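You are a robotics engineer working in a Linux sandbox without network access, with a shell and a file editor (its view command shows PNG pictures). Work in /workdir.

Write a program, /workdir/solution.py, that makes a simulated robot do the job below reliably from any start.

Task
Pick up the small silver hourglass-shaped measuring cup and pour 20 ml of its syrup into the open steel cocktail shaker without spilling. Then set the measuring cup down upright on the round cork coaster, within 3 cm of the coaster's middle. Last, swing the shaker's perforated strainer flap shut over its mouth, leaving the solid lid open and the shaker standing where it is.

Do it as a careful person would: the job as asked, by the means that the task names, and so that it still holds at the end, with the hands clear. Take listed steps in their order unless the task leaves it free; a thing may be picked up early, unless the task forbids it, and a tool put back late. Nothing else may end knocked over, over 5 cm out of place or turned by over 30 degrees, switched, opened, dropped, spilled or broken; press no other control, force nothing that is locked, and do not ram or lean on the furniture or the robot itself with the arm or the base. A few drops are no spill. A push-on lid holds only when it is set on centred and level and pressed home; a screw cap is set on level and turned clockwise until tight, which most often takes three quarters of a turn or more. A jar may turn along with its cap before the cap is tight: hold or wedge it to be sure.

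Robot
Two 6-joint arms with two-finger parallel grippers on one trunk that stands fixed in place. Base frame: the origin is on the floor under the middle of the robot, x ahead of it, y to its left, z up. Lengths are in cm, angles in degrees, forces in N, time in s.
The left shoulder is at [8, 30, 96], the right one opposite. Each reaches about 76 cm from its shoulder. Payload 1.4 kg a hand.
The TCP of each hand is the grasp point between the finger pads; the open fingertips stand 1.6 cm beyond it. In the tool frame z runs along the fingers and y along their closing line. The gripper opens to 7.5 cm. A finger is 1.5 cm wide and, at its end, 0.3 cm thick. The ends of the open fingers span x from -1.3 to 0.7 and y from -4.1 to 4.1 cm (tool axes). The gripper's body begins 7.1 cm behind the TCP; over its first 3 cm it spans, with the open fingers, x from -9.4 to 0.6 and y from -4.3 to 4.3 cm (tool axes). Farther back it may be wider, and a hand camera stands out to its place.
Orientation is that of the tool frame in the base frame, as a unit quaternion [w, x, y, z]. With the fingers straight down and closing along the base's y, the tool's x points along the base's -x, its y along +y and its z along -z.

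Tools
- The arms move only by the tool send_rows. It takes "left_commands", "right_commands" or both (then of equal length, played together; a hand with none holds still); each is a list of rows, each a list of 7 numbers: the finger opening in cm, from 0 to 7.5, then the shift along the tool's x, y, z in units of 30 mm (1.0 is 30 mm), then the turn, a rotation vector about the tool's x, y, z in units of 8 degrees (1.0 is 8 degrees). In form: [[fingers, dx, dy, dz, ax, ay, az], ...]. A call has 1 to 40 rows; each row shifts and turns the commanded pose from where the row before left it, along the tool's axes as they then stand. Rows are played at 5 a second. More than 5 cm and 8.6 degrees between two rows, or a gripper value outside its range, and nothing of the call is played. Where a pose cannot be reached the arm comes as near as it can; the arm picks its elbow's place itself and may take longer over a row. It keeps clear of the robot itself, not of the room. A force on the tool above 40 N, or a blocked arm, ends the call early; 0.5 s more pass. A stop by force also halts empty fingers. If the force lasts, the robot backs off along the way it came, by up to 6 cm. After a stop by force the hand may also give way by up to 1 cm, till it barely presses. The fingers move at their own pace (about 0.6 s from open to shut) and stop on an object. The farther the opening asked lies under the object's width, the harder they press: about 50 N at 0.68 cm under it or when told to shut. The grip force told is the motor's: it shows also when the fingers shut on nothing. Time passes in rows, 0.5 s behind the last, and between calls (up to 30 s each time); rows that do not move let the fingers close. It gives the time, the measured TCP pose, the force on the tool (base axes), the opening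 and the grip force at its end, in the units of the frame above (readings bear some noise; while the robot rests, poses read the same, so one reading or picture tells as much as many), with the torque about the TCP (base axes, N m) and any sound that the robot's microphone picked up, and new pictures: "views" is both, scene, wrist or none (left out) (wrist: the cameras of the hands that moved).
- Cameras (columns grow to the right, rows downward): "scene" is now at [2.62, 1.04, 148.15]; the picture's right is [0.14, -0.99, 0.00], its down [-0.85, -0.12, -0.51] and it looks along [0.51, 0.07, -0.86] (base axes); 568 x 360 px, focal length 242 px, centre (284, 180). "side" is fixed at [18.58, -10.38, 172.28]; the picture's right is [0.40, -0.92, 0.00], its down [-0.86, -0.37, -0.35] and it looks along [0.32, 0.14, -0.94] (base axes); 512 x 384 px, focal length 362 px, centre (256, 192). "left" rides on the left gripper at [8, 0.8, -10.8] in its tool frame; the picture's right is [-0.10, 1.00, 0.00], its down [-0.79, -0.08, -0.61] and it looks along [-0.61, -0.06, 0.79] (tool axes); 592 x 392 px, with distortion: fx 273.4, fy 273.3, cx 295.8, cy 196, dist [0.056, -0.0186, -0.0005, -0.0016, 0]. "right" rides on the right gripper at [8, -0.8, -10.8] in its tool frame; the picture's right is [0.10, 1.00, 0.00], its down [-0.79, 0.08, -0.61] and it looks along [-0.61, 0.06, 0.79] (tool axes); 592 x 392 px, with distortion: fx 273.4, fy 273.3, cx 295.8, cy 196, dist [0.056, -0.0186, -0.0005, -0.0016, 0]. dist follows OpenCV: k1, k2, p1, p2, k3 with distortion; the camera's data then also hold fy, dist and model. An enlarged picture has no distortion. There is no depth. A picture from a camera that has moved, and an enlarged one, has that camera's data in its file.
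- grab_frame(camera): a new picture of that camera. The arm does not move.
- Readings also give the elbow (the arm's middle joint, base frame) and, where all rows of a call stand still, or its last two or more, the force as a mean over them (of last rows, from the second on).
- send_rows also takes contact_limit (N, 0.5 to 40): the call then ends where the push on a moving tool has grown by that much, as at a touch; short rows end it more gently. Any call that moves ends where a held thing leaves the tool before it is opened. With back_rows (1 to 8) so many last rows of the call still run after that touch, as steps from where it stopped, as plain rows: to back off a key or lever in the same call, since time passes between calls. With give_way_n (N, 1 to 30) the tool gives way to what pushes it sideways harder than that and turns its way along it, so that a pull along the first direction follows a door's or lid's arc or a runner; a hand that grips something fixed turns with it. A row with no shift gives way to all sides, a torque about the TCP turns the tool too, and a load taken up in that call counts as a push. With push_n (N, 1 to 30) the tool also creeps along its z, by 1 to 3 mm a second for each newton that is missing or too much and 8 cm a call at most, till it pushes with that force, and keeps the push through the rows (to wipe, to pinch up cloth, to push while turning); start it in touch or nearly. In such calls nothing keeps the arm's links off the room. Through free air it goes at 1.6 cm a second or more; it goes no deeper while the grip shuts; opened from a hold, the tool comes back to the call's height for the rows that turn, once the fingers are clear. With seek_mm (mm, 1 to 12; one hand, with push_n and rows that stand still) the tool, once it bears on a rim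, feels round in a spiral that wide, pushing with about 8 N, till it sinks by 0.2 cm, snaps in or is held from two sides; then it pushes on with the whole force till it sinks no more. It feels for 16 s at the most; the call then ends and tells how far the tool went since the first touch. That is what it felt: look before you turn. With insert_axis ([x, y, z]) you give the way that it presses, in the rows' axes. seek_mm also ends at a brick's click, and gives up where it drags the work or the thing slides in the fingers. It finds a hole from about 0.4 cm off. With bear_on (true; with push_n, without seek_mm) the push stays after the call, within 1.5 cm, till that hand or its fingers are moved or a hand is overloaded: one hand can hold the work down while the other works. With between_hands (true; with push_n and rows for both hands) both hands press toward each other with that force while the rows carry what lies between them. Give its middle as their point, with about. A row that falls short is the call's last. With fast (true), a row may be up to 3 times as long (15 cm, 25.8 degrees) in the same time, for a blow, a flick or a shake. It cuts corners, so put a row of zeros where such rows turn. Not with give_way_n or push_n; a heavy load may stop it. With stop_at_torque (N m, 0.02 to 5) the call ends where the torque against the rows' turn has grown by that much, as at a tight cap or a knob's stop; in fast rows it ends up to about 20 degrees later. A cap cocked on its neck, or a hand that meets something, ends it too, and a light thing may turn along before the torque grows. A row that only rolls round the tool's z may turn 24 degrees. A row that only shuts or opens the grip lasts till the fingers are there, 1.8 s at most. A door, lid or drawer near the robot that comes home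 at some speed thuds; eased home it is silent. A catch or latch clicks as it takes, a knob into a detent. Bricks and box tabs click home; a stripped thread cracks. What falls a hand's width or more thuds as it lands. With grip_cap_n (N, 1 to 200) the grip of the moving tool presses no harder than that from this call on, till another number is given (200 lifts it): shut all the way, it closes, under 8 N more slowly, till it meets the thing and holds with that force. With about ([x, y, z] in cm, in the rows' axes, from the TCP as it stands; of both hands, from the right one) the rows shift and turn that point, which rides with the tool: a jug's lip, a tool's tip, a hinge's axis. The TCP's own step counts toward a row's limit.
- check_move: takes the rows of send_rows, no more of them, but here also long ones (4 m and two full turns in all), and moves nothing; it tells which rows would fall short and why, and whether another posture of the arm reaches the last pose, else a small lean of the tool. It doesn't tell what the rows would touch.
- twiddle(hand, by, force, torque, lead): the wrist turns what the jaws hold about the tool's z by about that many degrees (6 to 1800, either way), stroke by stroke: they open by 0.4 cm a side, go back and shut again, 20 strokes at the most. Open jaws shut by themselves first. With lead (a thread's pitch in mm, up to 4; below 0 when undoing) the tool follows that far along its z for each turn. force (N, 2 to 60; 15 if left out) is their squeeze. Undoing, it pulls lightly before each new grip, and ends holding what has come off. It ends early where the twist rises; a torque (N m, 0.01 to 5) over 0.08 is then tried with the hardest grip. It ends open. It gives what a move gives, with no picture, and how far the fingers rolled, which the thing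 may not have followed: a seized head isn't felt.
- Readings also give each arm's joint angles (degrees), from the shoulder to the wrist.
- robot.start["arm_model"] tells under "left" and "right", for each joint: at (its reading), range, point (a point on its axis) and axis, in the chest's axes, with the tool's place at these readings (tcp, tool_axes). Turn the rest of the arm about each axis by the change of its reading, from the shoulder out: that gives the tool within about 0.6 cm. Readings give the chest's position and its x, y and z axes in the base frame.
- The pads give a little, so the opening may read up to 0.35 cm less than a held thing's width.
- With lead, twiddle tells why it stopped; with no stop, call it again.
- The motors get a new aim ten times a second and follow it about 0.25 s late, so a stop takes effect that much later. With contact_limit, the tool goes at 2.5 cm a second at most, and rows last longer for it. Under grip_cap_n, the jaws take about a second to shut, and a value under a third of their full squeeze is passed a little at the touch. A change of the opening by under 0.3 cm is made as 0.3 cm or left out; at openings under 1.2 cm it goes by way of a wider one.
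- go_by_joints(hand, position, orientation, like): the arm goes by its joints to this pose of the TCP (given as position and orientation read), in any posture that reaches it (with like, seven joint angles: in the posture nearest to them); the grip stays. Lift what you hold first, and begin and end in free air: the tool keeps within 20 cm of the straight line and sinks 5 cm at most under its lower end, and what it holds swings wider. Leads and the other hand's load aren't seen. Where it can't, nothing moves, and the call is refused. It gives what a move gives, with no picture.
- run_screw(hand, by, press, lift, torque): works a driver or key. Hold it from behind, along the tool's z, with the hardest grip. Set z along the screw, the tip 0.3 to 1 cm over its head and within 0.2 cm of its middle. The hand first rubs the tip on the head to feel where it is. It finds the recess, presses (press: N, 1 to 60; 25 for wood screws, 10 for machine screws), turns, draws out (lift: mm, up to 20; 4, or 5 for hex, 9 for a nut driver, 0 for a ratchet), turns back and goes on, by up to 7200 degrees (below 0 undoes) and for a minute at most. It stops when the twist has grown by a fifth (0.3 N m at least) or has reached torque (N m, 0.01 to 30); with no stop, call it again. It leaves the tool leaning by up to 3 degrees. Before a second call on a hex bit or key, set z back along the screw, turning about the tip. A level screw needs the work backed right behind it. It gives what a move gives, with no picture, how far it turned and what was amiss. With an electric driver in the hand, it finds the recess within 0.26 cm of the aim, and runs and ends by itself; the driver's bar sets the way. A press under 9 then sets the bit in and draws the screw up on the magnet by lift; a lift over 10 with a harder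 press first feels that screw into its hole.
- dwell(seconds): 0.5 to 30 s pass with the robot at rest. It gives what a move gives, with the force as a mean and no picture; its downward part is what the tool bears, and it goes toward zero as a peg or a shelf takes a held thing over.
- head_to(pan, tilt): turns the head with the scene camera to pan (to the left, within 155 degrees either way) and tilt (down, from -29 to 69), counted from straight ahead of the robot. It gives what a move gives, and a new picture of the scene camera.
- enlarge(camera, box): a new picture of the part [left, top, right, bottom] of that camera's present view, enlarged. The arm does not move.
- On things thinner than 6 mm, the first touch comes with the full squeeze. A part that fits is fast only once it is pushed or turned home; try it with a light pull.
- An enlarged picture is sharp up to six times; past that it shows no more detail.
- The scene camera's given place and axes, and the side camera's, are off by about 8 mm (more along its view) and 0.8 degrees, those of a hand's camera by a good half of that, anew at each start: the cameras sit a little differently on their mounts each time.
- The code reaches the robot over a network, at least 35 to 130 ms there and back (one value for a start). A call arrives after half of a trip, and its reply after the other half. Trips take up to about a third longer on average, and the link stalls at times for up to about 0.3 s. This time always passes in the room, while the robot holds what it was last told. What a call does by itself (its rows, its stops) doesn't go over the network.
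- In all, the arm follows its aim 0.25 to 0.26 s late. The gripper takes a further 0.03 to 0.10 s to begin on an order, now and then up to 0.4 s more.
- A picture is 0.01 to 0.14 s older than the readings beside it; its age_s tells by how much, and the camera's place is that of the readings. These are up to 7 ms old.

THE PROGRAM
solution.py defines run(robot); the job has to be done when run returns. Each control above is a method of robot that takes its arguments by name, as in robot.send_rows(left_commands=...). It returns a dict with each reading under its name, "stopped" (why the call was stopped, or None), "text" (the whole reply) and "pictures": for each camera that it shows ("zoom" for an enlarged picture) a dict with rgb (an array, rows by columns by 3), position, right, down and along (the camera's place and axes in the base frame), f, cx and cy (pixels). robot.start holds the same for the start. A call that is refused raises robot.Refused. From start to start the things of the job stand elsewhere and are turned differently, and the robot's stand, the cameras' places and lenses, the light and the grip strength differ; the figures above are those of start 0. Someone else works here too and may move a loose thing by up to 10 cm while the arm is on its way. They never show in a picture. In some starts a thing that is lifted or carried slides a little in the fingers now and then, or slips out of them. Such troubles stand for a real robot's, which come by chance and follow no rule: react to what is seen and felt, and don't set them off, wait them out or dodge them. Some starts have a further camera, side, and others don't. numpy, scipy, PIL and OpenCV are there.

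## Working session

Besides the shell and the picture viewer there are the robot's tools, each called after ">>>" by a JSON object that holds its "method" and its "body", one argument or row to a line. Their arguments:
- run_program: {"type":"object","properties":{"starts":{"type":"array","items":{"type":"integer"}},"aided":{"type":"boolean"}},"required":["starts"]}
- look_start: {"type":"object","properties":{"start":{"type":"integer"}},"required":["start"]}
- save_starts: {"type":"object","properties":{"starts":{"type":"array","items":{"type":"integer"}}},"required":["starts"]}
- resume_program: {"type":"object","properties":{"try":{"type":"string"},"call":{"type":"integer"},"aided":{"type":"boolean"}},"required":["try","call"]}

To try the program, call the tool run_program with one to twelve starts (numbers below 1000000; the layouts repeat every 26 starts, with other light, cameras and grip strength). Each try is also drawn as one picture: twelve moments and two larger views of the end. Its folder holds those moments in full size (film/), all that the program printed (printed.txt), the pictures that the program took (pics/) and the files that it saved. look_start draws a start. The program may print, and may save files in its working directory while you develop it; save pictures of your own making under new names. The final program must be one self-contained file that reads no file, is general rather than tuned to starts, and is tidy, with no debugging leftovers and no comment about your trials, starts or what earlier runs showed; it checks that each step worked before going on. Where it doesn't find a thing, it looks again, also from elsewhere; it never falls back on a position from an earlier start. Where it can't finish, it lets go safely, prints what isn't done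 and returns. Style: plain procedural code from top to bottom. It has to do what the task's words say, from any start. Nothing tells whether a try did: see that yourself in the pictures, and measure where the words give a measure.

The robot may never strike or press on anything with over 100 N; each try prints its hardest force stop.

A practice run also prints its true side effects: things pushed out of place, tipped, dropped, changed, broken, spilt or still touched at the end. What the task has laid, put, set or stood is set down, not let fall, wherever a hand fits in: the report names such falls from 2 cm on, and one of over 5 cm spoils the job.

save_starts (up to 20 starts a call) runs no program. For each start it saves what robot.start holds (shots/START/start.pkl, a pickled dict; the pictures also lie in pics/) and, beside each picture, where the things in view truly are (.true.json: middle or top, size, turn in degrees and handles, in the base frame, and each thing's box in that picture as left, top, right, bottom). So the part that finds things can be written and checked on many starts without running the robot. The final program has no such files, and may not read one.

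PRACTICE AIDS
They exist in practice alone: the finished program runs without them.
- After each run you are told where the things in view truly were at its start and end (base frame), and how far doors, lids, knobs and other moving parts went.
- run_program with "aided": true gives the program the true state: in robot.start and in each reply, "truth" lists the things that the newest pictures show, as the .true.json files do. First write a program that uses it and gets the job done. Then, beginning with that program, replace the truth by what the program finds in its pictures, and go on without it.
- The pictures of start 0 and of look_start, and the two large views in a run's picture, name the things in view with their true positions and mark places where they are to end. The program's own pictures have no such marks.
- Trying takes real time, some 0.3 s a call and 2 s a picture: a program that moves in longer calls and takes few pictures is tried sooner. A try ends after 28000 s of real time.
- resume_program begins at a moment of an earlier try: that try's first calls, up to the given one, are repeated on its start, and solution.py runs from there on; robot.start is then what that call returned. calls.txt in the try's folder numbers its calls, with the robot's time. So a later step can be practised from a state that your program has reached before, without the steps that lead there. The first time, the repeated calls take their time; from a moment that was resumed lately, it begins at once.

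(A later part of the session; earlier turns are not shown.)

```bash
cd /workdir; cat > tab.py <<'E'
import pickle, json, glob, numpy as np
for i in range(40):
    s=pickle.load(open(f'shots/{i}/start.pkl','rb'))
    T={}
    for f in glob.glob(f'shots/{i}/pics/*.true.json'):
        for t in json.load(open(f))['things']: T[t['name']]=t
    print('==',i,list(s['pictures']),s['head pan, tilt'],s['left_position'],s['right_position'],s['chest position'], s['pictures']['scene']['position'], s['pictures']['scene']['f'],s['pictures']['scene']['rgb'].shape, s['pictures']['left']['f'])
    for n,t in T.items():
        if 'size' in t: print('   ',n,t['centre'],t['size'],t['yaw'],t['foot_top_z'])
        elif 'shaker' in n: print('   ',n,'c',t['centre'],'h',t['handles'],'ax',t['axis'],'pv',t['pivot'],t['now'],t['shut_open'])
        else: print('   ',n,t['centre'])
E
python3 tab.py | head -290
```

```text
== 0 ['scene', 'right', 'left', 'side'] [8.2, 59.2] [39.81, 30.28, 88.55] [39.81, -29.87, 88.49] [-0.01, 0.01, 95.99] [  2.62   1.04 148.15] 242.1 (360, 568, 3) 273.4
    jigger [35.4, 2.0, 76.4] [4.4, 4.2, 8.8] 130.0 [72.0, 80.8]
    left cocktail shaker [65.8, 10.9, 79.9] [6.8, 10.0, 15.8] 162.0 [72.0, 87.8]
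    coaster [60.0, -13.6, 72.3] [10.0, 10.0, 0.6] -119.0 [72.0, 72.6]
    left cocktail shaker strainer c [61.8, 10.6, 92.5] h [[60.6, 10.1, 96.3]] ax [0.38, -0.93, 0.0] pv [62.4, 10.8, 87.8] 102.0 [0.0, 104.0]
    shot glass [56.5, 21.7, 75.0] [5.0, 4.9, 6.0] 45.0 [72.0, 78.0]
    glasswasher start button [47.4, -26.2, 64.1]
    glasswasher program dial [28.3, -8.4, 64.7]
    left cocktail shaker lid c [69.3, 7.5, 91.9] h [[69.5, 7.2, 96.3]] ax [0.85, 0.53, 0.0] pv [68.5, 8.8, 87.8] 102.1 [0.0, 104.0]
== 1 ['scene', 'right', 'left', 'side'] [8.0, 49.3] [39.62, 30.27, 88.73] [39.72, -30.18, 88.45] [-0.01, 0.02, 96.0] [  3.76   1.18 149.51] 213.2 (360, 568, 3) 273.4
    jigger [35.4, 13.3, 76.4] [4.4, 4.2, 8.8] 33.0 [72.0, 80.8]
    left cocktail shaker [73.3, 1.4, 79.9] [6.8, 10.0, 15.8] -121.0 [72.0, 87.8]
    coaster [51.7, -6.6, 72.3] [10.0, 10.0, 0.6] 110.0 [72.0, 72.6]
    left cocktail shaker strainer c [72.7, -2.6, 92.5] h [[72.9, -3.8, 96.3]] ax [0.99, 0.15, 0.0] pv [72.6, -2.0, 87.8] 102.0 [0.0, 104.0]
    shot glass [55.9, 22.3, 75.0] [5.0, 4.9, 6.0] 45.0 [72.0, 78.0]
    glasswasher start button [47.4, -26.2, 64.1]
    glasswasher program dial [28.3, -8.4, 64.7]
== 2 ['scene', 'right', 'left', 'side'] [-5.2, 51.7] [39.93, 29.77, 88.46] [39.8, -30.24, 88.45] [0.02, -0.0, 96.0] [  3.56  -0.74 149.17] 283.3 (360, 568, 3) 273.4
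    jigger [33.4, -5.1, 76.4] [4.4, 4.2, 8.8] 42.0 [72.0, 80.8]
    left cocktail shaker [65.0, -4.3, 79.9] [6.8, 10.0, 15.8] 174.0 [72.0, 87.8]
    coaster [45.1, 2.0, 72.3] [10.0, 10.0, 0.6] -18.0 [72.0, 72.6]
    left cocktail shaker strainer c [61.1, -5.5, 92.5] h [[60.1, -6.2, 96.3]] ax [0.56, -0.83, 0.0] pv [61.6, -5.1, 87.8] 102.0 [0.0, 104.0]
    shot glass [53.1, 25.1, 75.0] [5.0, 4.9, 6.0] 45.0 [72.0, 78.0]
    glasswasher start button [50.9, -29.7, 64.1]
    glasswasher program dial [31.9, -12.0, 64.7]
    left cocktail shaker lid c [69.2, -6.9, 91.9] h [[69.4, -7.2, 96.3]] ax [0.72, 0.69, 0.0] pv [68.0, -5.8, 87.8] 102.1 [0.0, 104.0]
== 3 ['scene', 'right', 'left', 'side'] [11.5, 62.7] [39.79, 29.96, 88.52] [39.66, -30.15, 88.42] [-0.01, 0.01, 96.01] [  2.1    1.36 147.72] 261.3 (360, 568, 3) 273.4
    jigger [36.1, -0.4, 76.4] [4.4, 4.2, 8.8] -168.0 [72.0, 80.8]
    left cocktail shaker [58.5, 4.3, 79.9] [6.8, 10.0, 15.8] -135.0 [72.0, 87.8]
    coaster [59.1, -15.3, 72.3] [10.0, 10.0, 0.6] 88.0 [72.0, 72.6]
    left cocktail shaker strainer c [56.9, 0.6, 92.5] h [[56.8, -0.6, 96.3]] ax [1.0, -0.08, 0.0] pv [57.0, 1.3, 87.8] 102.0 [0.0, 104.0]
    shot glass [51.9, 23.6, 75.0] [5.0, 4.9, 6.0] 45.0 [72.0, 78.0]
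    glasswasher start button [50.9, -22.6, 64.1]
    left cocktail shaker lid c [63.1, 6.0, 91.9] h [[63.4, 6.0, 96.3]] ax [-0.09, 1.0, 0.0] pv [61.5, 5.8, 87.8] 102.1 [0.0, 104.0]
    glasswasher program dial [31.9, -4.9, 64.7]
== 4 ['scene', 'right', 'left', 'side'] [-6.9, 57.2] [39.81, 29.94, 88.56] [39.76, -29.97, 88.47] [-0.01, -0.01, 96.01] [  2.88  -0.9  148.4 ] 242.6 (360, 568, 3) 273.4
    jigger [46.3, 3.0, 76.4] [4.4, 4.2, 8.8] -164.0 [72.0, 80.8]
    left cocktail shaker [65.3, 7.3, 79.9] [6.8, 10.0, 15.8] -169.0 [72.0, 87.8]
    coaster [56.1, -9.6, 72.3] [10.0, 10.0, 0.6] -107.0 [72.0, 72.6]
    left cocktail shaker strainer c [61.9, 5.1, 92.5] h [[61.1, 4.1, 96.3]] ax [0.77, -0.63, 0.0] pv [62.3, 5.6, 87.8] 102.0 [0.0, 104.0]
    shot glass [50.6, 27.6, 75.0] [5.0, 4.9, 6.0] 45.0 [72.0, 78.0]
    glasswasher start button [47.4, -26.2, 64.1]
    glasswasher program dial [28.3, -8.4, 64.7]
    left cocktail shaker lid c [70.0, 6.0, 91.9] h [[70.3, 5.8, 96.3]] ax [0.49, 0.87, 0.0] pv [68.6, 6.8, 87.8] 102.1 [0.0, 104.0]
== 5 ['scene', 'right', 'left', 'side'] [18.1, 49.9] [39.72, 30.04, 88.52] [39.63, -29.9, 88.45] [-0.0, -0.02, 96.02] [  3.37   2.6  149.43] 231.1 (360, 568, 3) 273.4
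    jigger [34.0, 0.9, 76.4] [4.4, 4.2, 8.8] 172.0 [72.0, 80.8]
    left cocktail shaker [44.9, 16.2, 79.9] [6.8, 10.0, 15.8] -31.0 [72.0, 87.8]
    coaster [54.2, -11.2, 72.3] [10.0, 10.0, 0.6] -50.0 [72.0, 72.6]
    left cocktail shaker strainer c [48.9, 15.6, 92.5] h [[50.1, 15.8, 96.3]] ax [-0.16, 0.99, 0.0] pv [48.3, 15.5, 87.8] 102.0 [0.0, 104.0]
    left cocktail shaker lid c [42.2, 20.3, 91.9] h [[42.1, 20.6, 96.3]] ax [-0.94, -0.33, 0.0] pv [42.7, 18.8, 87.8] 102.1 [0.0, 104.0]
    shot glass [51.8, 23.5, 75.0] [5.0, 4.9, 6.0] 45.0 [72.0, 78.0]
    glasswasher start button [50.9, -22.6, 64.1]
    glasswasher program dial [31.9, -4.9, 64.7]
== 6 ['scene', 'right', 'left', 'side'] [-2.6, 54.3] [39.89, 29.93, 88.54] [30.62, -30.25, 88.43] [-0.0, -0.0, 96.0] [  3.29  -0.35 148.8 ] 222.6 (360, 568, 3) 273.4
    jigger [45.7, 26.5, 76.4] [4.4, 4.2, 8.8] -86.0 [72.0, 80.8]
    left cocktail shaker [65.1, -9.2, 79.9] [6.8, 10.0, 15.8] -102.0 [72.0, 87.8]
    coaster [37.0, -3.8, 72.3] [10.0, 10.0, 0.6] 27.0 [72.0, 72.6]
    left cocktail shaker strainer c [65.8, -13.2, 92.5] h [[66.4, -14.3, 96.3]] ax [0.88, 0.47, 0.0] pv [65.5, -12.6, 87.8] 102.0 [0.0, 104.0]
    glasswasher program dial [29.1, 19.0, 64.7]
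    glasswasher start button [30.0, -7.0, 64.1]
    shot glass [70.3, 14.1, 75.0] [5.0, 4.9, 6.0] 0.0 [72.0, 78.0]
    bottle cooler door [34.9, -51.6, 49.8]
== 7 ['scene', 'right', 'left', 'side'] [-24.2, 60.2] [39.71, 29.93, 88.51] [39.81, -30.0, 88.44] [-0.0, -0.02, 96.01] [  1.94  -2.93 148.02] 221.6 (360, 568, 3) 273.4
    jigger [30.4, -1.6, 76.4] [4.4, 4.2, 8.8] 173.0 [72.0, 80.8]
    left cocktail shaker [47.1, 2.6, 79.9] [6.8, 10.0, 15.8] -51.0 [72.0, 87.8]
    coaster [52.8, -15.6, 72.3] [10.0, 10.0, 0.6] 24.0 [72.0, 72.6]
    left cocktail shaker strainer c [50.6, 0.7, 92.5] h [[51.9, 0.4, 96.3]] ax [0.19, 0.98, 0.0] pv [50.0, 0.8, 87.8] 102.0 [0.0, 104.0]
    shot glass [50.6, 22.3, 75.0] [5.0, 4.9, 6.0] 45.0 [72.0, 78.0]
    left cocktail shaker lid c [46.0, 7.4, 91.9] h [[46.0, 7.7, 96.3]] ax [-1.0, 0.02, 0.0] pv [46.0, 5.8, 87.8] 102.1 [0.0, 104.0]
    glasswasher start button [47.4, -26.2, 64.1]
    glasswasher program dial [28.3, -8.4, 64.7]
== 8 ['scene', 'right', 'left', 'side'] [11.2, 58.3] [39.79, 29.75, 88.52] [39.89, -30.08, 88.69] [0.01, -0.0, 96.0] [  2.67   1.44 148.27] 269.0 (360, 568, 3) 273.4
    jigger [35.1, 5.2, 76.4] [4.4, 4.2, 8.8] -62.0 [72.0, 80.8]
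    left cocktail shaker [70.6, 6.9, 79.9] [6.8, 10.0, 15.8] 1.0 [72.0, 87.8]
    coaster [56.3, -13.7, 72.3] [10.0, 10.0, 0.6] 112.0 [72.0, 72.6]
    left cocktail shaker strainer c [74.3, 8.5, 92.5] h [[75.2, 9.3, 96.3]] ax [-0.66, 0.75, 0.0] pv [73.8, 8.1, 87.8] 102.0 [0.0, 104.0]
    glasswasher start button [50.9, -29.7, 64.1]
    shot glass [64.6, 29.3, 75.0] [5.0, 4.9, 6.0] 45.0 [72.0, 78.0]
    glasswasher program dial [31.9, -12.0, 64.7]
    left cocktail shaker lid c [66.1, 8.9, 91.9] h [[65.9, 9.1, 96.3]] ax [-0.62, -0.78, 0.0] pv [67.4, 7.9, 87.8] 102.1 [0.0, 104.0]
== 9 ['scene', 'right', 'left', 'side'] [4.3, 60.9] [39.84, 29.96, 88.54] [39.74, -30.31, 88.43] [0.0, 0.02, 95.99] [  2.46   0.52 147.94] 262.1 (360, 568, 3) 273.4
    jigger [42.1, -4.7, 76.4] [4.4, 4.2, 8.8] -66.0 [72.0, 80.8]
    left cocktail shaker [62.6, 8.1, 79.9] [6.8, 10.0, 15.8] 163.0 [72.0, 87.8]
    coaster [62.7, -11.0, 72.3] [10.0, 10.0, 0.6] -109.0 [72.0, 72.6]
    left cocktail shaker strainer c [58.6, 7.7, 92.5] h [[57.5, 7.2, 96.3]] ax [0.39, -0.92, 0.0] pv [59.2, 8.0, 87.8] 102.0 [0.0, 104.0]
    shot glass [57.0, 21.2, 75.0] [5.0, 4.9, 6.0] 45.0 [72.0, 78.0]
    glasswasher start button [47.4, -26.2, 64.1]
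    glasswasher program dial [28.3, -8.4, 64.7]
    left cocktail shaker lid c [66.2, 4.8, 91.9] h [[66.4, 4.5, 96.3]] ax [0.84, 0.55, 0.0] pv [65.4, 6.1, 87.8] 102.1 [0.0, 104.0]
== 10 ['scene', 'right', 'left', 'side'] [-16.0, 50.1] [39.68, 29.93, 88.52] [39.73, -29.93, 88.47] [0.0, 0.0, 96.01] [  3.44  -2.31 149.39] 212.5 (360, 568, 3) 273.4
    jigger [42.1, 11.1, 76.4] [4.4, 4.2, 8.8] -106.0 [72.0, 80.8]
    left cocktail shaker [61.3, 15.3, 79.9] [6.8, 10.0, 15.8] -160.0 [72.0, 87.8]
    coaster [36.3, -4.2, 72.3] [10.0, 10.0, 0.6] -96.0 [72.0, 72.6]
    left cocktail shaker strainer c [58.3, 12.6, 92.5] h [[57.7, 11.5, 96.3]] ax [0.86, -0.51, 0.0] pv [58.6, 13.1, 87.8] 102.0 [0.0, 104.0]
    shot glass [50.3, 27.9, 75.0] [5.0, 4.9, 6.0] 45.0 [72.0, 78.0]
    glasswasher start button [47.4, -26.2, 64.1]
    left cocktail shaker lid c [66.2, 14.7, 91.9] h [[66.5, 14.6, 96.3]] ax [0.35, 0.94, 0.0] pv [64.7, 15.3, 87.8] 102.1 [0.0, 104.0]
    glasswasher program dial [28.3, -8.4, 64.7]
== 11 ['scene', 'right', 'left', 'side'] [-9.7, 54.5] [39.82, 30.32, 88.49] [39.67, -30.3, 88.42] [0.01, -0.02, 96.0] [  3.16  -1.33 148.77] 290.5 (360, 568, 3) 273.4
    jigger [46.3, 1.6, 76.4] [4.4, 4.2, 8.8] -121.0 [72.0, 80.8]
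    left cocktail shaker [66.8, 9.8, 79.9] [6.8, 10.0, 15.8] 42.0 [72.0, 87.8]
    coaster [67.3, -7.9, 72.3] [10.0, 10.0, 0.6] -127.0 [72.0, 72.6]
    left cocktail shaker strainer c [68.5, 13.4, 92.5] h [[68.7, 14.7, 96.3]] ax [-0.99, 0.13, 0.0] pv [68.4, 12.8, 87.8] 102.0 [0.0, 104.0]
    shot glass [61.8, 26.4, 75.0] [5.0, 4.9, 6.0] 45.0 [72.0, 78.0]
    glasswasher start button [50.9, -29.7, 64.1]
    glasswasher program dial [31.9, -12.0, 64.7]
    left cocktail shaker lid c [62.1, 8.4, 91.9] h [[61.8, 8.4, 96.3]] ax [0.04, -1.0, 0.0] pv [63.7, 8.5, 87.8] 102.1 [0.0, 104.0]
== 12 ['scene', 'right', 'left', 'side'] [-9.2, 46.3] [39.79, 29.79, 88.51] [39.66, -30.14, 88.43] [-0.0, 0.0, 96.0] [  4.03  -1.4  149.96] 222.3 (360, 568, 3) 273.4
    jigger [40.5, 4.6, 76.4] [4.4, 4.2, 8.8] 168.0 [72.0, 80.8]
    left cocktail shaker [56.2, 10.9, 79.9] [6.8, 10.0, 15.8] -111.0 [72.0, 87.8]
    coaster [52.0, -15.8, 72.3] [10.0, 10.0, 0.6] 77.0 [72.0, 72.6]
    left cocktail shaker strainer c [56.2, 6.9, 92.5] h [[56.6, 5.7, 96.3]] ax [0.95, 0.32, 0.0] pv [56.0, 7.5, 87.8] 102.0 [0.0, 104.0]
    shot glass [51.0, 27.2, 75.0] [5.0, 4.9, 6.0] 45.0 [72.0, 78.0]
    left cocktail shaker lid c [59.7, 14.3, 91.9] h [[60.0, 14.5, 96.3]] ax [-0.48, 0.88, 0.0] pv [58.3, 13.5, 87.8] 102.1 [0.0, 104.0]
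    glasswasher start button [47.4, -26.2, 64.1]
    glasswasher program dial [28.3, -8.4, 64.7]
== 13 ['scene', 'right', 'left', 'side'] [0.7, 50.6] [39.33, 29.77, 89.02] [39.64, -29.96, 88.44] [-0.0, 0.02, 96.0] [3.7100e+00 1.0000e-01 1.4932e+02] 293.3 (360, 568, 3) 273.4
    jigger [41.2, 11.0, 76.4] [4.4, 4.2, 8.8] -128.0 [72.0, 80.8]
    left cocktail shaker [69.0, 3.0, 79.9] [6.8, 10.0, 15.8] 19.0 [72.0, 87.8]
    coaster [42.1, -2.1, 72.3] [10.0, 10.0, 0.6] 147.0 [72.0, 72.6]
    left cocktail shaker strainer c [72.0, 5.7, 92.5] h [[72.6, 6.7, 96.3]] ax [-0.86, 0.51, 0.0] pv [71.6, 5.1, 87.8] 102.0 [0.0, 104.0]
    shot glass [53.7, 25.4, 75.0] [5.0, 4.9, 6.0] 45.0 [72.0, 78.0]
    glasswasher start button [50.9, -22.6, 64.1]
    glasswasher program dial [31.9, -4.9, 64.7]
    left cocktail shaker lid c [64.1, 3.5, 91.9] h [[63.8, 3.6, 96.3]] ax [-0.35, -0.94, 0.0] pv [65.6, 3.0, 87.8] 102.1 [0.0, 104.0]
== 14 ['scene', 'right', 'left', 'side'] [24.5, 49.7] [40.0, 29.95, 88.53] [39.64, -30.03, 88.43] [0.01, 0.01, 96.01] [  3.04   3.49 149.45] 266.6 (360, 568, 3) 273.4
    jigger [39.2, 1.6, 76.4] [4.4, 4.2, 8.8] 177.0 [72.0, 80.8]
    left cocktail shaker [64.5, 8.3, 79.9] [6.8, 10.0, 15.8] -108.0 [72.0, 87.8]
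    coaster [55.1, 0.1, 72.3] [10.0, 10.0, 0.6] 142.0 [72.0, 72.6]
    left cocktail shaker strainer c [64.8, 4.3, 92.5] h [[65.3, 3.1, 96.3]] ax [0.92, 0.38, 0.0] pv [64.5, 4.9, 87.8] 102.0 [0.0, 104.0]
    shot glass [58.1, 29.8, 75.0] [5.0, 4.9, 6.0] 45.0 [72.0, 78.0]
    glasswasher start button [47.4, -26.2, 64.1]
    left cocktail shaker lid c [67.8, 11.9, 91.9] h [[68.1, 12.1, 96.3]] ax [-0.54, 0.84, 0.0] pv [66.5, 11.0, 87.8] 102.1 [0.0, 104.0]
    glasswasher program dial [28.3, -8.4, 64.7]
== 15 ['scene', 'right', 'left', 'side'] [-13.8, 54.0] [39.8, 30.08, 88.58] [39.65, -30.07, 88.53] [-0.02, -0.01, 96.01] [  3.1   -1.89 148.85] 274.0 (360, 568, 3) 273.4
    jigger [43.5, 9.8, 76.4] [4.4, 4.2, 8.8] -70.0 [72.0, 80.8]
    left cocktail shaker [65.1, 13.5, 79.9] [6.8, 10.0, 15.8] -18.0 [72.0, 87.8]
    coaster [66.9, -7.4, 72.3] [10.0, 10.0, 0.6] 48.0 [72.0, 72.6]
    left cocktail shaker strainer c [69.1, 13.8, 92.5] h [[70.2, 14.2, 96.3]] ax [-0.37, 0.93, 0.0] pv [68.5, 13.5, 87.8] 102.0 [0.0, 104.0]
    shot glass [58.2, 22.8, 75.0] [5.0, 4.9, 6.0] 45.0 [72.0, 78.0]
    left cocktail shaker lid c [61.5, 16.9, 91.9] h [[61.3, 17.1, 96.3]] ax [-0.85, -0.53, 0.0] pv [62.3, 15.5, 87.8] 102.1 [0.0, 104.0]
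    glasswasher start button [54.4, -26.2, 64.1]
    glasswasher program dial [35.4, -8.4, 64.7]
    glasswasher power button [29.0, -0.7, 64.1]
== 16 ['scene', 'right', 'left', 'side'] [15.3, 54.9] [39.74, 30.14, 88.77] [39.56, -30.28, 88.56] [0.01, 0.0, 96.0] [  2.95   2.06 148.72] 244.6 (360, 568, 3) 273.4
    jigger [37.1, 3.9, 76.4] [4.4, 4.2, 8.8] 82.0 [72.0, 80.8]
    left cocktail shaker [75.1, 13.4, 79.9] [6.8, 10.0, 15.8] -2.0 [72.0, 87.8]
    coaster [64.1, 3.7, 72.3] [10.0, 10.0, 0.6] 26.0 [72.0, 72.6]
    left cocktail shaker strainer c [78.8, 14.8, 92.5] h [[79.8, 15.6, 96.3]] ax [-0.62, 0.78, 0.0] pv [78.3, 14.4, 87.8] 102.0 [0.0, 104.0]
    shot glass [58.8, 30.5, 75.0] [5.0, 4.9, 6.0] 45.0 [72.0, 78.0]
    glasswasher start button [50.9, -22.6, 64.1]
    left cocktail shaker lid c [70.7, 15.7, 91.9] h [[70.5, 15.9, 96.3]] ax [-0.67, -0.75, 0.0] pv [71.9, 14.6, 87.8] 102.1 [0.0, 104.0]
    glasswasher program dial [31.9, -4.9, 64.7]
== 17 ['scene', 'right', 'left', 'side'] [-11.1, 58.4] [39.93, 30.36, 88.52] [39.77, -30.24, 88.44] [0.01, -0.0, 95.98] [  2.65  -1.42 148.25] 281.8 (360, 568, 3) 273.4
    jigger [51.7, 15.1, 76.4] [4.4, 4.2, 8.8] 53.0 [72.0, 80.8]
    left cocktail shaker [59.2, 4.4, 79.9] [6.8, 10.0, 15.8] -168.0 [72.0, 87.8]
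    coaster [50.4, -12.4, 72.3] [10.0, 10.0, 0.6] 104.0 [72.0, 72.6]
    left cocktail shaker strainer c [55.8, 2.1, 92.5] h [[55.0, 1.1, 96.3]] ax [0.78, -0.62, 0.0] pv [56.2, 2.6, 87.8] 102.0 [0.0, 104.0]
    shot glass [62.1, 33.8, 75.0] [5.0, 4.9, 6.0] 45.0 [72.0, 78.0]
    glasswasher start button [50.9, -22.6, 64.1]
    glasswasher program dial [31.9, -4.9, 64.7]
    left cocktail shaker lid c [63.9, 3.2, 91.9] h [[64.2, 3.0, 96.3]] ax [0.47, 0.88, 0.0] pv [62.5, 3.9, 87.8] 102.1 [0.0, 104.0]
== 18 ['scene', 'right', 'left', 'side'] [13.4, 59.0] [39.79, 30.28, 88.55] [39.73, -30.11, 88.42] [-0.01, 0.01, 96.02] [  2.51   1.7  148.17] 217.0 (360, 568, 3) 273.4
    jigger [27.9, 3.5, 76.4] [4.4, 4.2, 8.8] 124.0 [72.0, 80.8]
    left cocktail shaker [46.5, -4.7, 79.9] [6.8, 10.0, 15.8] -112.0 [72.0, 87.8]
    coaster [57.4, -17.0, 72.3] [10.0, 10.0, 0.6] -79.0 [72.0, 72.6]
    left cocktail shaker strainer c [46.5, -8.7, 92.5] h [[46.9, -9.9, 96.3]] ax [0.95, 0.32, 0.0] pv [46.3, -8.1, 87.8] 102.0 [0.0, 104.0]
    shot glass [47.5, 19.2, 75.0] [5.0, 4.9, 6.0] 45.0 [72.0, 78.0]
    glasswasher start button [47.4, -26.2, 64.1]
    left cocktail shaker lid c [50.1, -1.3, 91.9] h [[50.4, -1.2, 96.3]] ax [-0.48, 0.88, 0.0] pv [48.7, -2.1, 87.8] 102.1 [0.0, 104.0]
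    glasswasher program dial [28.3, -8.4, 64.7]
== 19 ['scene', 'right', 'left', 'side'] [3.8, 58.8] [39.78, 30.17, 88.52] [39.61, -30.02, 88.44] [0.0, 0.0, 95.99] [  2.72   0.49 148.2 ] 255.1 (360, 568, 3) 273.4
    jigger [38.1, 12.4, 76.4] [4.4, 4.2, 8.8] -77.0 [72.0, 80.8]
    left cocktail shaker [55.5, 14.3, 79.9] [6.8, 10.0, 15.8] 65.0 [72.0, 87.8]
    coaster [58.5, -16.2, 72.3] [10.0, 10.0, 0.6] 152.0 [72.0, 72.6]
    left cocktail shaker strainer c [55.7, 18.3, 92.5] h [[55.4, 19.5, 96.3]] ax [-0.97, -0.26, 0.0] pv [55.9, 17.6, 87.8] 102.0 [0.0, 104.0]
    left cocktail shaker lid c [51.7, 11.1, 91.9] h [[51.4, 11.0, 96.3]] ax [0.42, -0.91, 0.0] pv [53.2, 11.8, 87.8] 102.1 [0.0, 104.0]
    shot glass [60.4, 24.9, 75.0] [5.0, 4.9, 6.0] 45.0 [72.0, 78.0]
    glasswasher start button [50.9, -22.6, 64.1]
    glasswasher program dial [31.9, -4.9, 64.7]
== 20 ['scene', 'right', 'left', 'side'] [0.2, 52.8] [39.79, 30.02, 88.54] [39.73, -29.75, 88.43] [-0.01, 0.02, 96.01] [3.4700e+00 3.0000e-02 1.4901e+02] 269.6 (360, 568, 3) 273.4
    jigger [42.3, 15.4, 76.4] [4.4, 4.2, 8.8] 109.0 [72.0, 80.8]
    left cocktail shaker [70.8, 8.7, 79.9] [6.8, 10.0, 15.8] 137.0 [72.0, 87.8]
    coaster [50.7, -4.5, 72.3] [10.0, 10.0, 0.6] 136.0 [72.0, 72.6]
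    left cocktail shaker strainer c [67.1, 10.1, 92.5] h [[65.8, 10.1, 96.3]] ax [-0.05, -1.0, 0.0] pv [67.7, 10.0, 87.8] 102.0 [0.0, 104.0]
    glasswasher start button [47.4, -26.2, 64.1]
    shot glass [58.9, 19.3, 75.0] [5.0, 4.9, 6.0] 45.0 [72.0, 78.0]
    glasswasher program dial [28.3, -8.4, 64.7]
    left cocktail shaker lid c [72.6, 4.1, 91.9] h [[72.7, 3.8, 96.3]] ax [0.99, 0.12, 0.0] pv [72.4, 5.7, 87.8] 102.1 [0.0, 104.0]
== 21 ['scene', 'right', 'left', 'side'] [-24.2, 57.5] [39.65, 30.08, 88.52] [39.78, -29.96, 88.44] [-0.0, -0.0, 95.98] [  2.24  -3.07 148.36] 254.9 (360, 568, 3) 273.4
    jigger [32.4, 2.0, 76.4] [4.4, 4.2, 8.8] -40.0 [72.0, 80.8]
    left cocktail shaker [46.6, 4.2, 79.9] [6.8, 10.0, 15.8] -17.0 [72.0, 87.8]
    coaster [54.3, -23.1, 72.3] [10.0, 10.0, 0.6] -46.0 [72.0, 72.6]
    left cocktail shaker strainer c [50.6, 4.6, 92.5] h [[51.7, 5.1, 96.3]] ax [-0.39, 0.92, 0.0] pv [50.0, 4.3, 87.8] 102.0 [0.0, 104.0]
    left cocktail shaker lid c [43.0, 7.6, 91.9] h [[42.8, 7.8, 96.3]] ax [-0.84, -0.54, 0.0] pv [43.8, 6.2, 87.8] 102.1 [0.0, 104.0]
    shot glass [54.1, 18.7, 75.0] [5.0, 4.9, 6.0] 45.0 [72.0, 78.0]
    glasswasher start button [50.9, -29.7, 64.1]
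    glasswasher program dial [31.9, -12.0, 64.7]
== 22 ['scene', 'right', 'left', 'side'] [6.5, 54.4] [39.67, 29.97, 88.46] [39.53, -29.97, 88.42] [-0.0, -0.0, 96.0] [  3.23   0.89 148.78] 289.2 (360, 568, 3) 273.4
    jigger [40.2, 6.9, 76.4] [4.4, 4.2, 8.8] 119.0 [72.0, 80.8]
    left cocktail shaker [52.0, 0.0, 79.9] [6.8, 10.0, 15.8] -20.0 [72.0, 87.8]
    coaster [54.1, -15.5, 72.3] [10.0, 10.0, 0.6] -34.0 [72.0, 72.6]
    left cocktail shaker strainer c [56.0, 0.1, 92.5] h [[57.2, 0.6, 96.3]] ax [-0.34, 0.94, 0.0] pv [55.4, -0.1, 87.8] 102.0 [0.0, 104.0]
    shot glass [51.0, 27.2, 75.0] [5.0, 4.9, 6.0] 45.0 [72.0, 78.0]
    glasswasher start button [47.4, -26.2, 64.1]
    left cocktail shaker lid c [48.5, 3.6, 91.9] h [[48.4, 3.8, 96.3]] ax [-0.87, -0.49, 0.0] pv [49.3, 2.2, 87.8] 102.1 [0.0, 104.0]
    glasswasher program dial [28.3, -8.4, 64.7]
== 23 ['scene', 'right', 'left', 'side'] [-14.3, 44.6] [39.66, 29.79, 88.46] [39.69, -29.77, 88.43] [-0.01, 0.01, 96.0] [  4.03  -2.2  150.22] 245.9 (360, 568, 3) 273.4
    jigger [46.0, 1.3, 76.4] [4.4, 4.2, 8.8] -148.0 [72.0, 80.8]
    left cocktail shaker [72.8, 9.4, 79.9] [6.8, 10.0, 15.8] -21.0 [72.0, 87.8]
    coaster [52.9, -11.2, 72.3] [10.0, 10.0, 0.6] 61.0 [72.0, 72.6]
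    left cocktail shaker strainer c [76.8, 9.5, 92.5] h [[78.0, 9.9, 96.3]] ax [-0.32, 0.95, 0.0] pv [76.2, 9.3, 87.8] 102.0 [0.0, 104.0]
    glasswasher start button [47.4, -26.2, 64.1]
    shot glass [61.3, 16.9, 75.0] [5.0, 4.9, 6.0] 45.0 [72.0, 78.0]
    glasswasher program dial [28.3, -8.4, 64.7]
    left cocktail shaker lid c [69.5, 13.0, 91.9] h [[69.3, 13.3, 96.3]] ax [-0.88, -0.48, 0.0] pv [70.2, 11.6, 87.8] 102.1 [0.0, 104.0]
== 24 ['scene', 'right', 'left', 'side'] [-18.8, 60.3] [30.56, 29.95, 88.56] [39.89, -30.38, 88.44] [0.01, -0.01, 96.01] [  2.16  -2.3  148.01] 234.2 (360, 568, 3) 273.4
    jigger [40.4, -2.5, 76.4] [4.4, 4.2, 8.8] 171.0 [72.0, 80.8]
    left cocktail shaker [71.6, -4.1, 79.9] [6.8, 10.0, 15.8] -101.0 [72.0, 87.8]
    coaster [59.3, -17.2, 72.3] [10.0, 10.0, 0.6] 89.0 [72.0, 72.6]
    left cocktail shaker strainer c [72.4, -8.0, 92.5] h [[73.0, -9.1, 96.3]] ax [0.88, 0.48, 0.0] pv [72.1, -7.4, 87.8] 102.0 [0.0, 104.0]
    glasswasher start button [47.4, -40.3, 64.1]
    glasswasher program dial [28.3, -22.6, 64.7]
    shot glass [59.0, 5.1, 75.0] [5.0, 4.9, 6.0] 45.0 [72.0, 78.0]
== 25 ['scene', 'right', 'left', 'side'] [18.6, 47.9] [39.76, 29.97, 88.46] [39.67, -30.26, 88.44] [0.01, -0.0, 95.99] [  3.54   2.74 149.72] 255.1 (360, 568, 3) 273.4
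    jigger [49.3, 24.4, 76.4] [4.4, 4.2, 8.8] 117.0 [72.0, 80.8]
    left cocktail shaker [57.4, 13.5, 79.9] [6.8, 10.0, 15.8] -175.0 [72.0, 87.8]
    coaster [63.4, -7.2, 72.3] [10.0, 10.0, 0.6] -94.0 [72.0, 72.6]
    left cocktail shaker strainer c [53.8, 11.7, 92.5] h [[52.9, 10.8, 96.3]] ax [0.7, -0.71, 0.0] pv [54.3, 12.2, 87.8] 102.0 [0.0, 104.0]
    shot glass [60.2, 31.9, 75.0] [5.0, 4.9, 6.0] 45.0 [72.0, 78.0]
    glasswasher start button [47.4, -26.2, 64.1]
    left cocktail shaker lid c [62.0, 11.8, 91.9] h [[62.3, 11.6, 96.3]] ax [0.58, 0.82, 0.0] pv [60.7, 12.7, 87.8] 102.1 [0.0, 104.0]
    glasswasher program dial [28.3, -8.4, 64.7]
== 26 ['scene', 'right', 'left', 'side'] [15.7, 53.1] [39.8, 30.29, 88.57] [39.79, -29.87, 88.48] [0.01, 0.0, 96.0] [  3.14   2.17 148.97] 243.8 (360, 568, 3) 273.4
    jigger [35.4, 2.0, 76.4] [4.4, 4.2, 8.8] 130.0 [72.0, 80.8]
    left cocktail shaker [65.8, 10.9, 79.9] [6.8, 10.0, 15.8] 162.0 [72.0, 87.8]
    coaster [60.0, -13.6, 72.3] [10.0, 10.0, 0.6] -119.0 [72.0, 72.6]
    left cocktail shaker strainer c [61.8, 10.6, 92.5] h [[60.6, 10.1, 96.3]] ax [0.38, -0.93, 0.0] pv [62.4, 10.8, 87.8] 102.0 [0.0, 104.0]
    shot glass [56.5, 21.7, 75.0] [5.0, 4.9, 6.0] 45.0 [72.0, 78.0]
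    glasswasher start button [47.4, -26.2, 64.1]
    glasswasher program dial [28.3, -8.4, 64.7]
    left cocktail shaker lid c [69.3, 7.5, 91.9] h [[69.5, 7.2, 96.3]] ax [0.85, 0.53, 0.0] pv [68.5, 8.8, 87.8] 102.1 [0.0, 104.0]
== 27 ['scene', 'right', 'left', 'side'] [16.6, 55.8] [39.53, 29.91, 88.63] [39.76, -30.04, 88.42] [-0.0, 0.0, 95.99] [  2.79   2.21 148.6 ] 240.0 (360, 568, 3) 273.4
    jigger [35.4, 13.3, 76.4] [4.4, 4.2, 8.8] 33.0 [72.0, 80.8]
    left cocktail shaker [73.3, 1.4, 79.9] [6.8, 10.0, 15.8] -121.0 [72.0, 87.8]
    coaster [51.7, -6.6, 72.3] [10.0, 10.0, 0.6] 110.0 [72.0, 72.6]
    left cocktail shaker strainer c [72.7, -2.6, 92.5] h [[72.9, -3.8, 96.3]] ax [0.99, 0.15, 0.0] pv [72.6, -2.0, 87.8] 102.0 [0.0, 104.0]
    shot glass [55.9, 22.3, 75.0] [5.0, 4.9, 6.0] 45.0 [72.0, 78.0]
    glasswasher start button [47.4, -26.2, 64.1]
    glasswasher program dial [28.3, -8.4, 64.7]
== 28 ['scene', 'right', 'left', 'side'] [19.3, 64.6] [39.97, 30.31, 88.53] [39.79, -30.26, 88.46] [0.0, -0.02, 96.03] [  1.61   2.18 147.5 ] 243.7 (360, 568, 3) 273.4
    jigger [33.4, -5.1, 76.4] [4.4, 4.2, 8.8] 42.0 [72.0, 80.8]
    left cocktail shaker [65.0, -4.3, 79.9] [6.8, 10.0, 15.8] 174.0 [72.0, 87.8]
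    coaster [45.1, 2.0, 72.3] [10.0, 10.0, 0.6] -18.0 [72.0, 72.6]
    left cocktail shaker strainer c [61.1, -5.5, 92.5] h [[60.1, -6.2, 96.3]] ax [0.56, -0.83, 0.0] pv [61.6, -5.1, 87.8] 102.0 [0.0, 104.0]
    shot glass [53.1, 25.1, 75.0] [5.0, 4.9, 6.0] 45.0 [72.0, 78.0]
    glasswasher start button [50.9, -29.7, 64.1]
    glasswasher program dial [31.9, -12.0, 64.7]
    left cocktail shaker lid c [69.2, -6.9, 91.9] h [[69.4, -7.2, 96.3]] ax [0.72, 0.69, 0.0] pv [68.0, -5.8, 87.8] 102.1 [0.0, 104.0]
== 29 ['scene', 'right', 'left', 'side'] [-21.5, 64.2] [39.74, 30.11, 88.46] [39.66, -30.0, 88.42] [-0.0, -0.0, 96.0] [  1.56  -2.43 147.54] 216.1 (360, 568, 3) 273.4
    jigger [36.1, -0.4, 76.4] [4.4, 4.2, 8.8] -168.0 [72.0, 80.8]
    left cocktail shaker [58.5, 4.3, 79.9] [6.8, 10.0, 15.8] -135.0 [72.0, 87.8]
    coaster [59.1, -15.3, 72.3] [10.0, 10.0, 0.6] 88.0 [72.0, 72.6]
    left cocktail shaker strainer c [56.9, 0.6, 92.5] h [[56.8, -0.6, 96.3]] ax [1.0, -0.08, 0.0] pv [57.0, 1.3, 87.8] 102.0 [0.0, 104.0]
    shot glass [51.9, 23.6, 75.0] [5.0, 4.9, 6.0] 45.0 [72.0, 78.0]
    glasswasher start button [50.9, -22.6, 64.1]
    left cocktail shaker lid c [63.1, 6.0, 91.9] h [[63.4, 6.0, 96.3]] ax [-0.09, 1.0, 0.0] pv [61.5, 5.8, 87.8] 102.1 [0.0, 104.0]
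    glasswasher program dial [31.9, -4.9, 64.7]
== 30 ['scene', 'right', 'left', 'side'] [-13.5, 56.6] [39.87, 30.16, 88.56] [39.81, -30.05, 88.5] [0.01, -0.0, 96.0] [  2.8   -1.78 148.49] 247.1 (360, 568, 3) 273.4
    jigger [46.3, 3.0, 76.4] [4.4, 4.2, 8.8] -164.0 [72.0, 80.8]
    left cocktail shaker [65.3, 7.3, 79.9] [6.8, 10.0, 15.8] -169.0 [72.0, 87.8]
    coaster [56.1, -9.6, 72.3] [10.0, 10.0, 0.6] -107.0 [72.0, 72.6]
    left cocktail shaker strainer c [61.9, 5.1, 92.5] h [[61.1, 4.1, 96.3]] ax [0.77, -0.63, 0.0] pv [62.3, 5.6, 87.8] 102.0 [0.0, 104.0]
    shot glass [50.6, 27.6, 75.0] [5.0, 4.9, 6.0] 45.0 [72.0, 78.0]
    glasswasher start button [47.4, -26.2, 64.1]
    glasswasher program dial [28.3, -8.4, 64.7]
    left cocktail shaker lid c [70.0, 6.0, 91.9] h [[70.3, 5.8, 96.3]] ax [0.49, 0.87, 0.0] pv [68.6, 6.8, 87.8] 102.1 [0.0, 104.0]
== 31 ['scene', 'right', 'left', 'side'] [11.2, 57.8] [39.68, 30.32, 88.42] [39.6, -29.73, 88.42] [0.02, 0.0, 95.98] [  2.72   1.45 148.33] 235.8 (360, 568, 3) 273.4
    jigger [34.0, 0.9, 76.4] [4.4, 4.2, 8.8] 172.0 [72.0, 80.8]
    left cocktail shaker [44.9, 16.2, 79.9] [6.8, 10.0, 15.8] -31.0 [72.0, 87.8]
    coaster [54.2, -11.2, 72.3] [10.0, 10.0, 0.6] -50.0 [72.0, 72.6]
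    left cocktail shaker strainer c [48.9, 15.6, 92.5] h [[50.1, 15.8, 96.3]] ax [-0.16, 0.99, 0.0] pv [48.3, 15.5, 87.8] 102.0 [0.0, 104.0]
    left cocktail shaker lid c [42.2, 20.3, 91.9] h [[42.1, 20.6, 96.3]] ax [-0.94, -0.33, 0.0] pv [42.7, 18.8, 87.8] 102.1 [0.0, 104.0]
    shot glass [51.8, 23.5, 75.0] [5.0, 4.9, 6.0] 45.0 [72.0, 78.0]
    glasswasher start button [50.9, -22.6, 64.1]
    glasswasher program dial [31.9, -4.9, 64.7]
== 32 ['scene', 'right', 'left', 'side'] [-13.7, 54.4] [39.94, 29.79, 88.46] [30.63, -30.24, 88.44] [0.0, 0.01, 96.0] [  3.1   -1.88 148.73] 214.5 (360, 568, 3) 273.4
    jigger [45.7, 26.5, 76.4] [4.4, 4.2, 8.8] -86.0 [72.0, 80.8]
    left cocktail shaker [65.1, -9.2, 79.9] [6.8, 10.0, 15.8] -102.0 [72.0, 87.8]
    coaster [37.0, -3.8, 72.3] [10.0, 10.0, 0.6] 27.0 [72.0, 72.6]
```

```bash
cd /workdir; mkdir -p v; python3 -c "
import pickle,cv2,numpy as np
for k in range(3):
    ims=[]
    for i in range(k*9,k*9+9):
        s=pickle.load(open(f'shots/{i}/start.pkl','rb'))
        im=s['pictures']['scene']['rgb'][:,:,::-1].copy()
        cv2.putText(im,str(i),(5,20),0,0.7,(0,255,0),2)
        ims.append(im)
    cv2.imwrite(f'v/m{k}.png',np.vstack([np.hstack(ims[j*3:j*3+3]) for j in range(3)]))
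"; python3 tab.py | grep ==  | cut -c1-50
```

```text
== 0 ['scene', 'right', 'left', 'side'] [8.2, 59.2
== 1 ['scene', 'right', 'left', 'side'] [8.0, 49.3
== 2 ['scene', 'right', 'left', 'side'] [-5.2, 51.
== 3 ['scene', 'right', 'left', 'side'] [11.5, 62.
== 4 ['scene', 'right', 'left', 'side'] [-6.9, 57.
== 5 ['scene', 'right', 'left', 'side'] [18.1, 49.
== 6 ['scene', 'right', 'left', 'side'] [-2.6, 54.
== 7 ['scene', 'right', 'left', 'side'] [-24.2, 60
== 8 ['scene', 'right', 'left', 'side'] [11.2, 58.
== 9 ['scene', 'right', 'left', 'side'] [4.3, 60.9
== 10 ['scene', 'right', 'left', 'side'] [-16.0, 5
== 11 ['scene', 'right', 'left', 'side'] [-9.7, 54
== 12 ['scene', 'right', 'left', 'side'] [-9.2, 46
== 13 ['scene', 'right', 'left', 'side'] [0.7, 50.
== 14 ['scene', 'right', 'left', 'side'] [24.5, 49
== 15 ['scene', 'right', 'left', 'side'] [-13.8, 5
== 16 ['scene', 'right', 'left', 'side'] [15.3, 54
== 17 ['scene', 'right', 'left', 'side'] [-11.1, 5
== 18 ['scene', 'right', 'left', 'side'] [13.4, 59
== 19 ['scene', 'right', 'left', 'side'] [3.8, 58.
== 20 ['scene', 'right', 'left', 'side'] [0.2, 52.
== 21 ['scene', 'right', 'left', 'side'] [-24.2, 5
== 22 ['scene', 'right', 'left', 'side'] [6.5, 54.
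== 23 ['scene', 'right', 'left', 'side'] [-14.3, 4
== 24 ['scene', 'right', 'left', 'side'] [-18.8, 6
== 25 ['scene', 'right', 'left', 'side'] [18.6, 47
== 26 ['scene', 'right', 'left', 'side'] [15.7, 53
== 27 ['scene', 'right', 'left', 'side'] [16.6, 55
== 28 ['scene', 'right', 'left', 'side'] [19.3, 64
== 29 ['scene', 'right', 'left', 'side'] [-21.5, 6
== 30 ['scene', 'right', 'left', 'side'] [-13.5, 5
== 31 ['scene', 'right', 'left', 'side'] [11.2, 57
== 32 ['scene', 'right', 'left', 'side'] [-13.7, 5
== 33 ['scene', 'right', 'left', 'side'] [6.9, 56.
== 34 ['scene', 'right', 'left', 'side'] [5.7, 47.
== 35 ['scene', 'right', 'left', 'side'] [7.1, 57.
== 36 ['scene', 'right', 'left', 'side'] [-15.6, 6
== 37 ['scene', 'right', 'left', 'side'] [-18.5, 4
== 38 ['scene', 'right', 'left', 'side'] [-6.6, 61
== 39 ['scene', 'right', 'left', 'side'] [3.1, 54.
```

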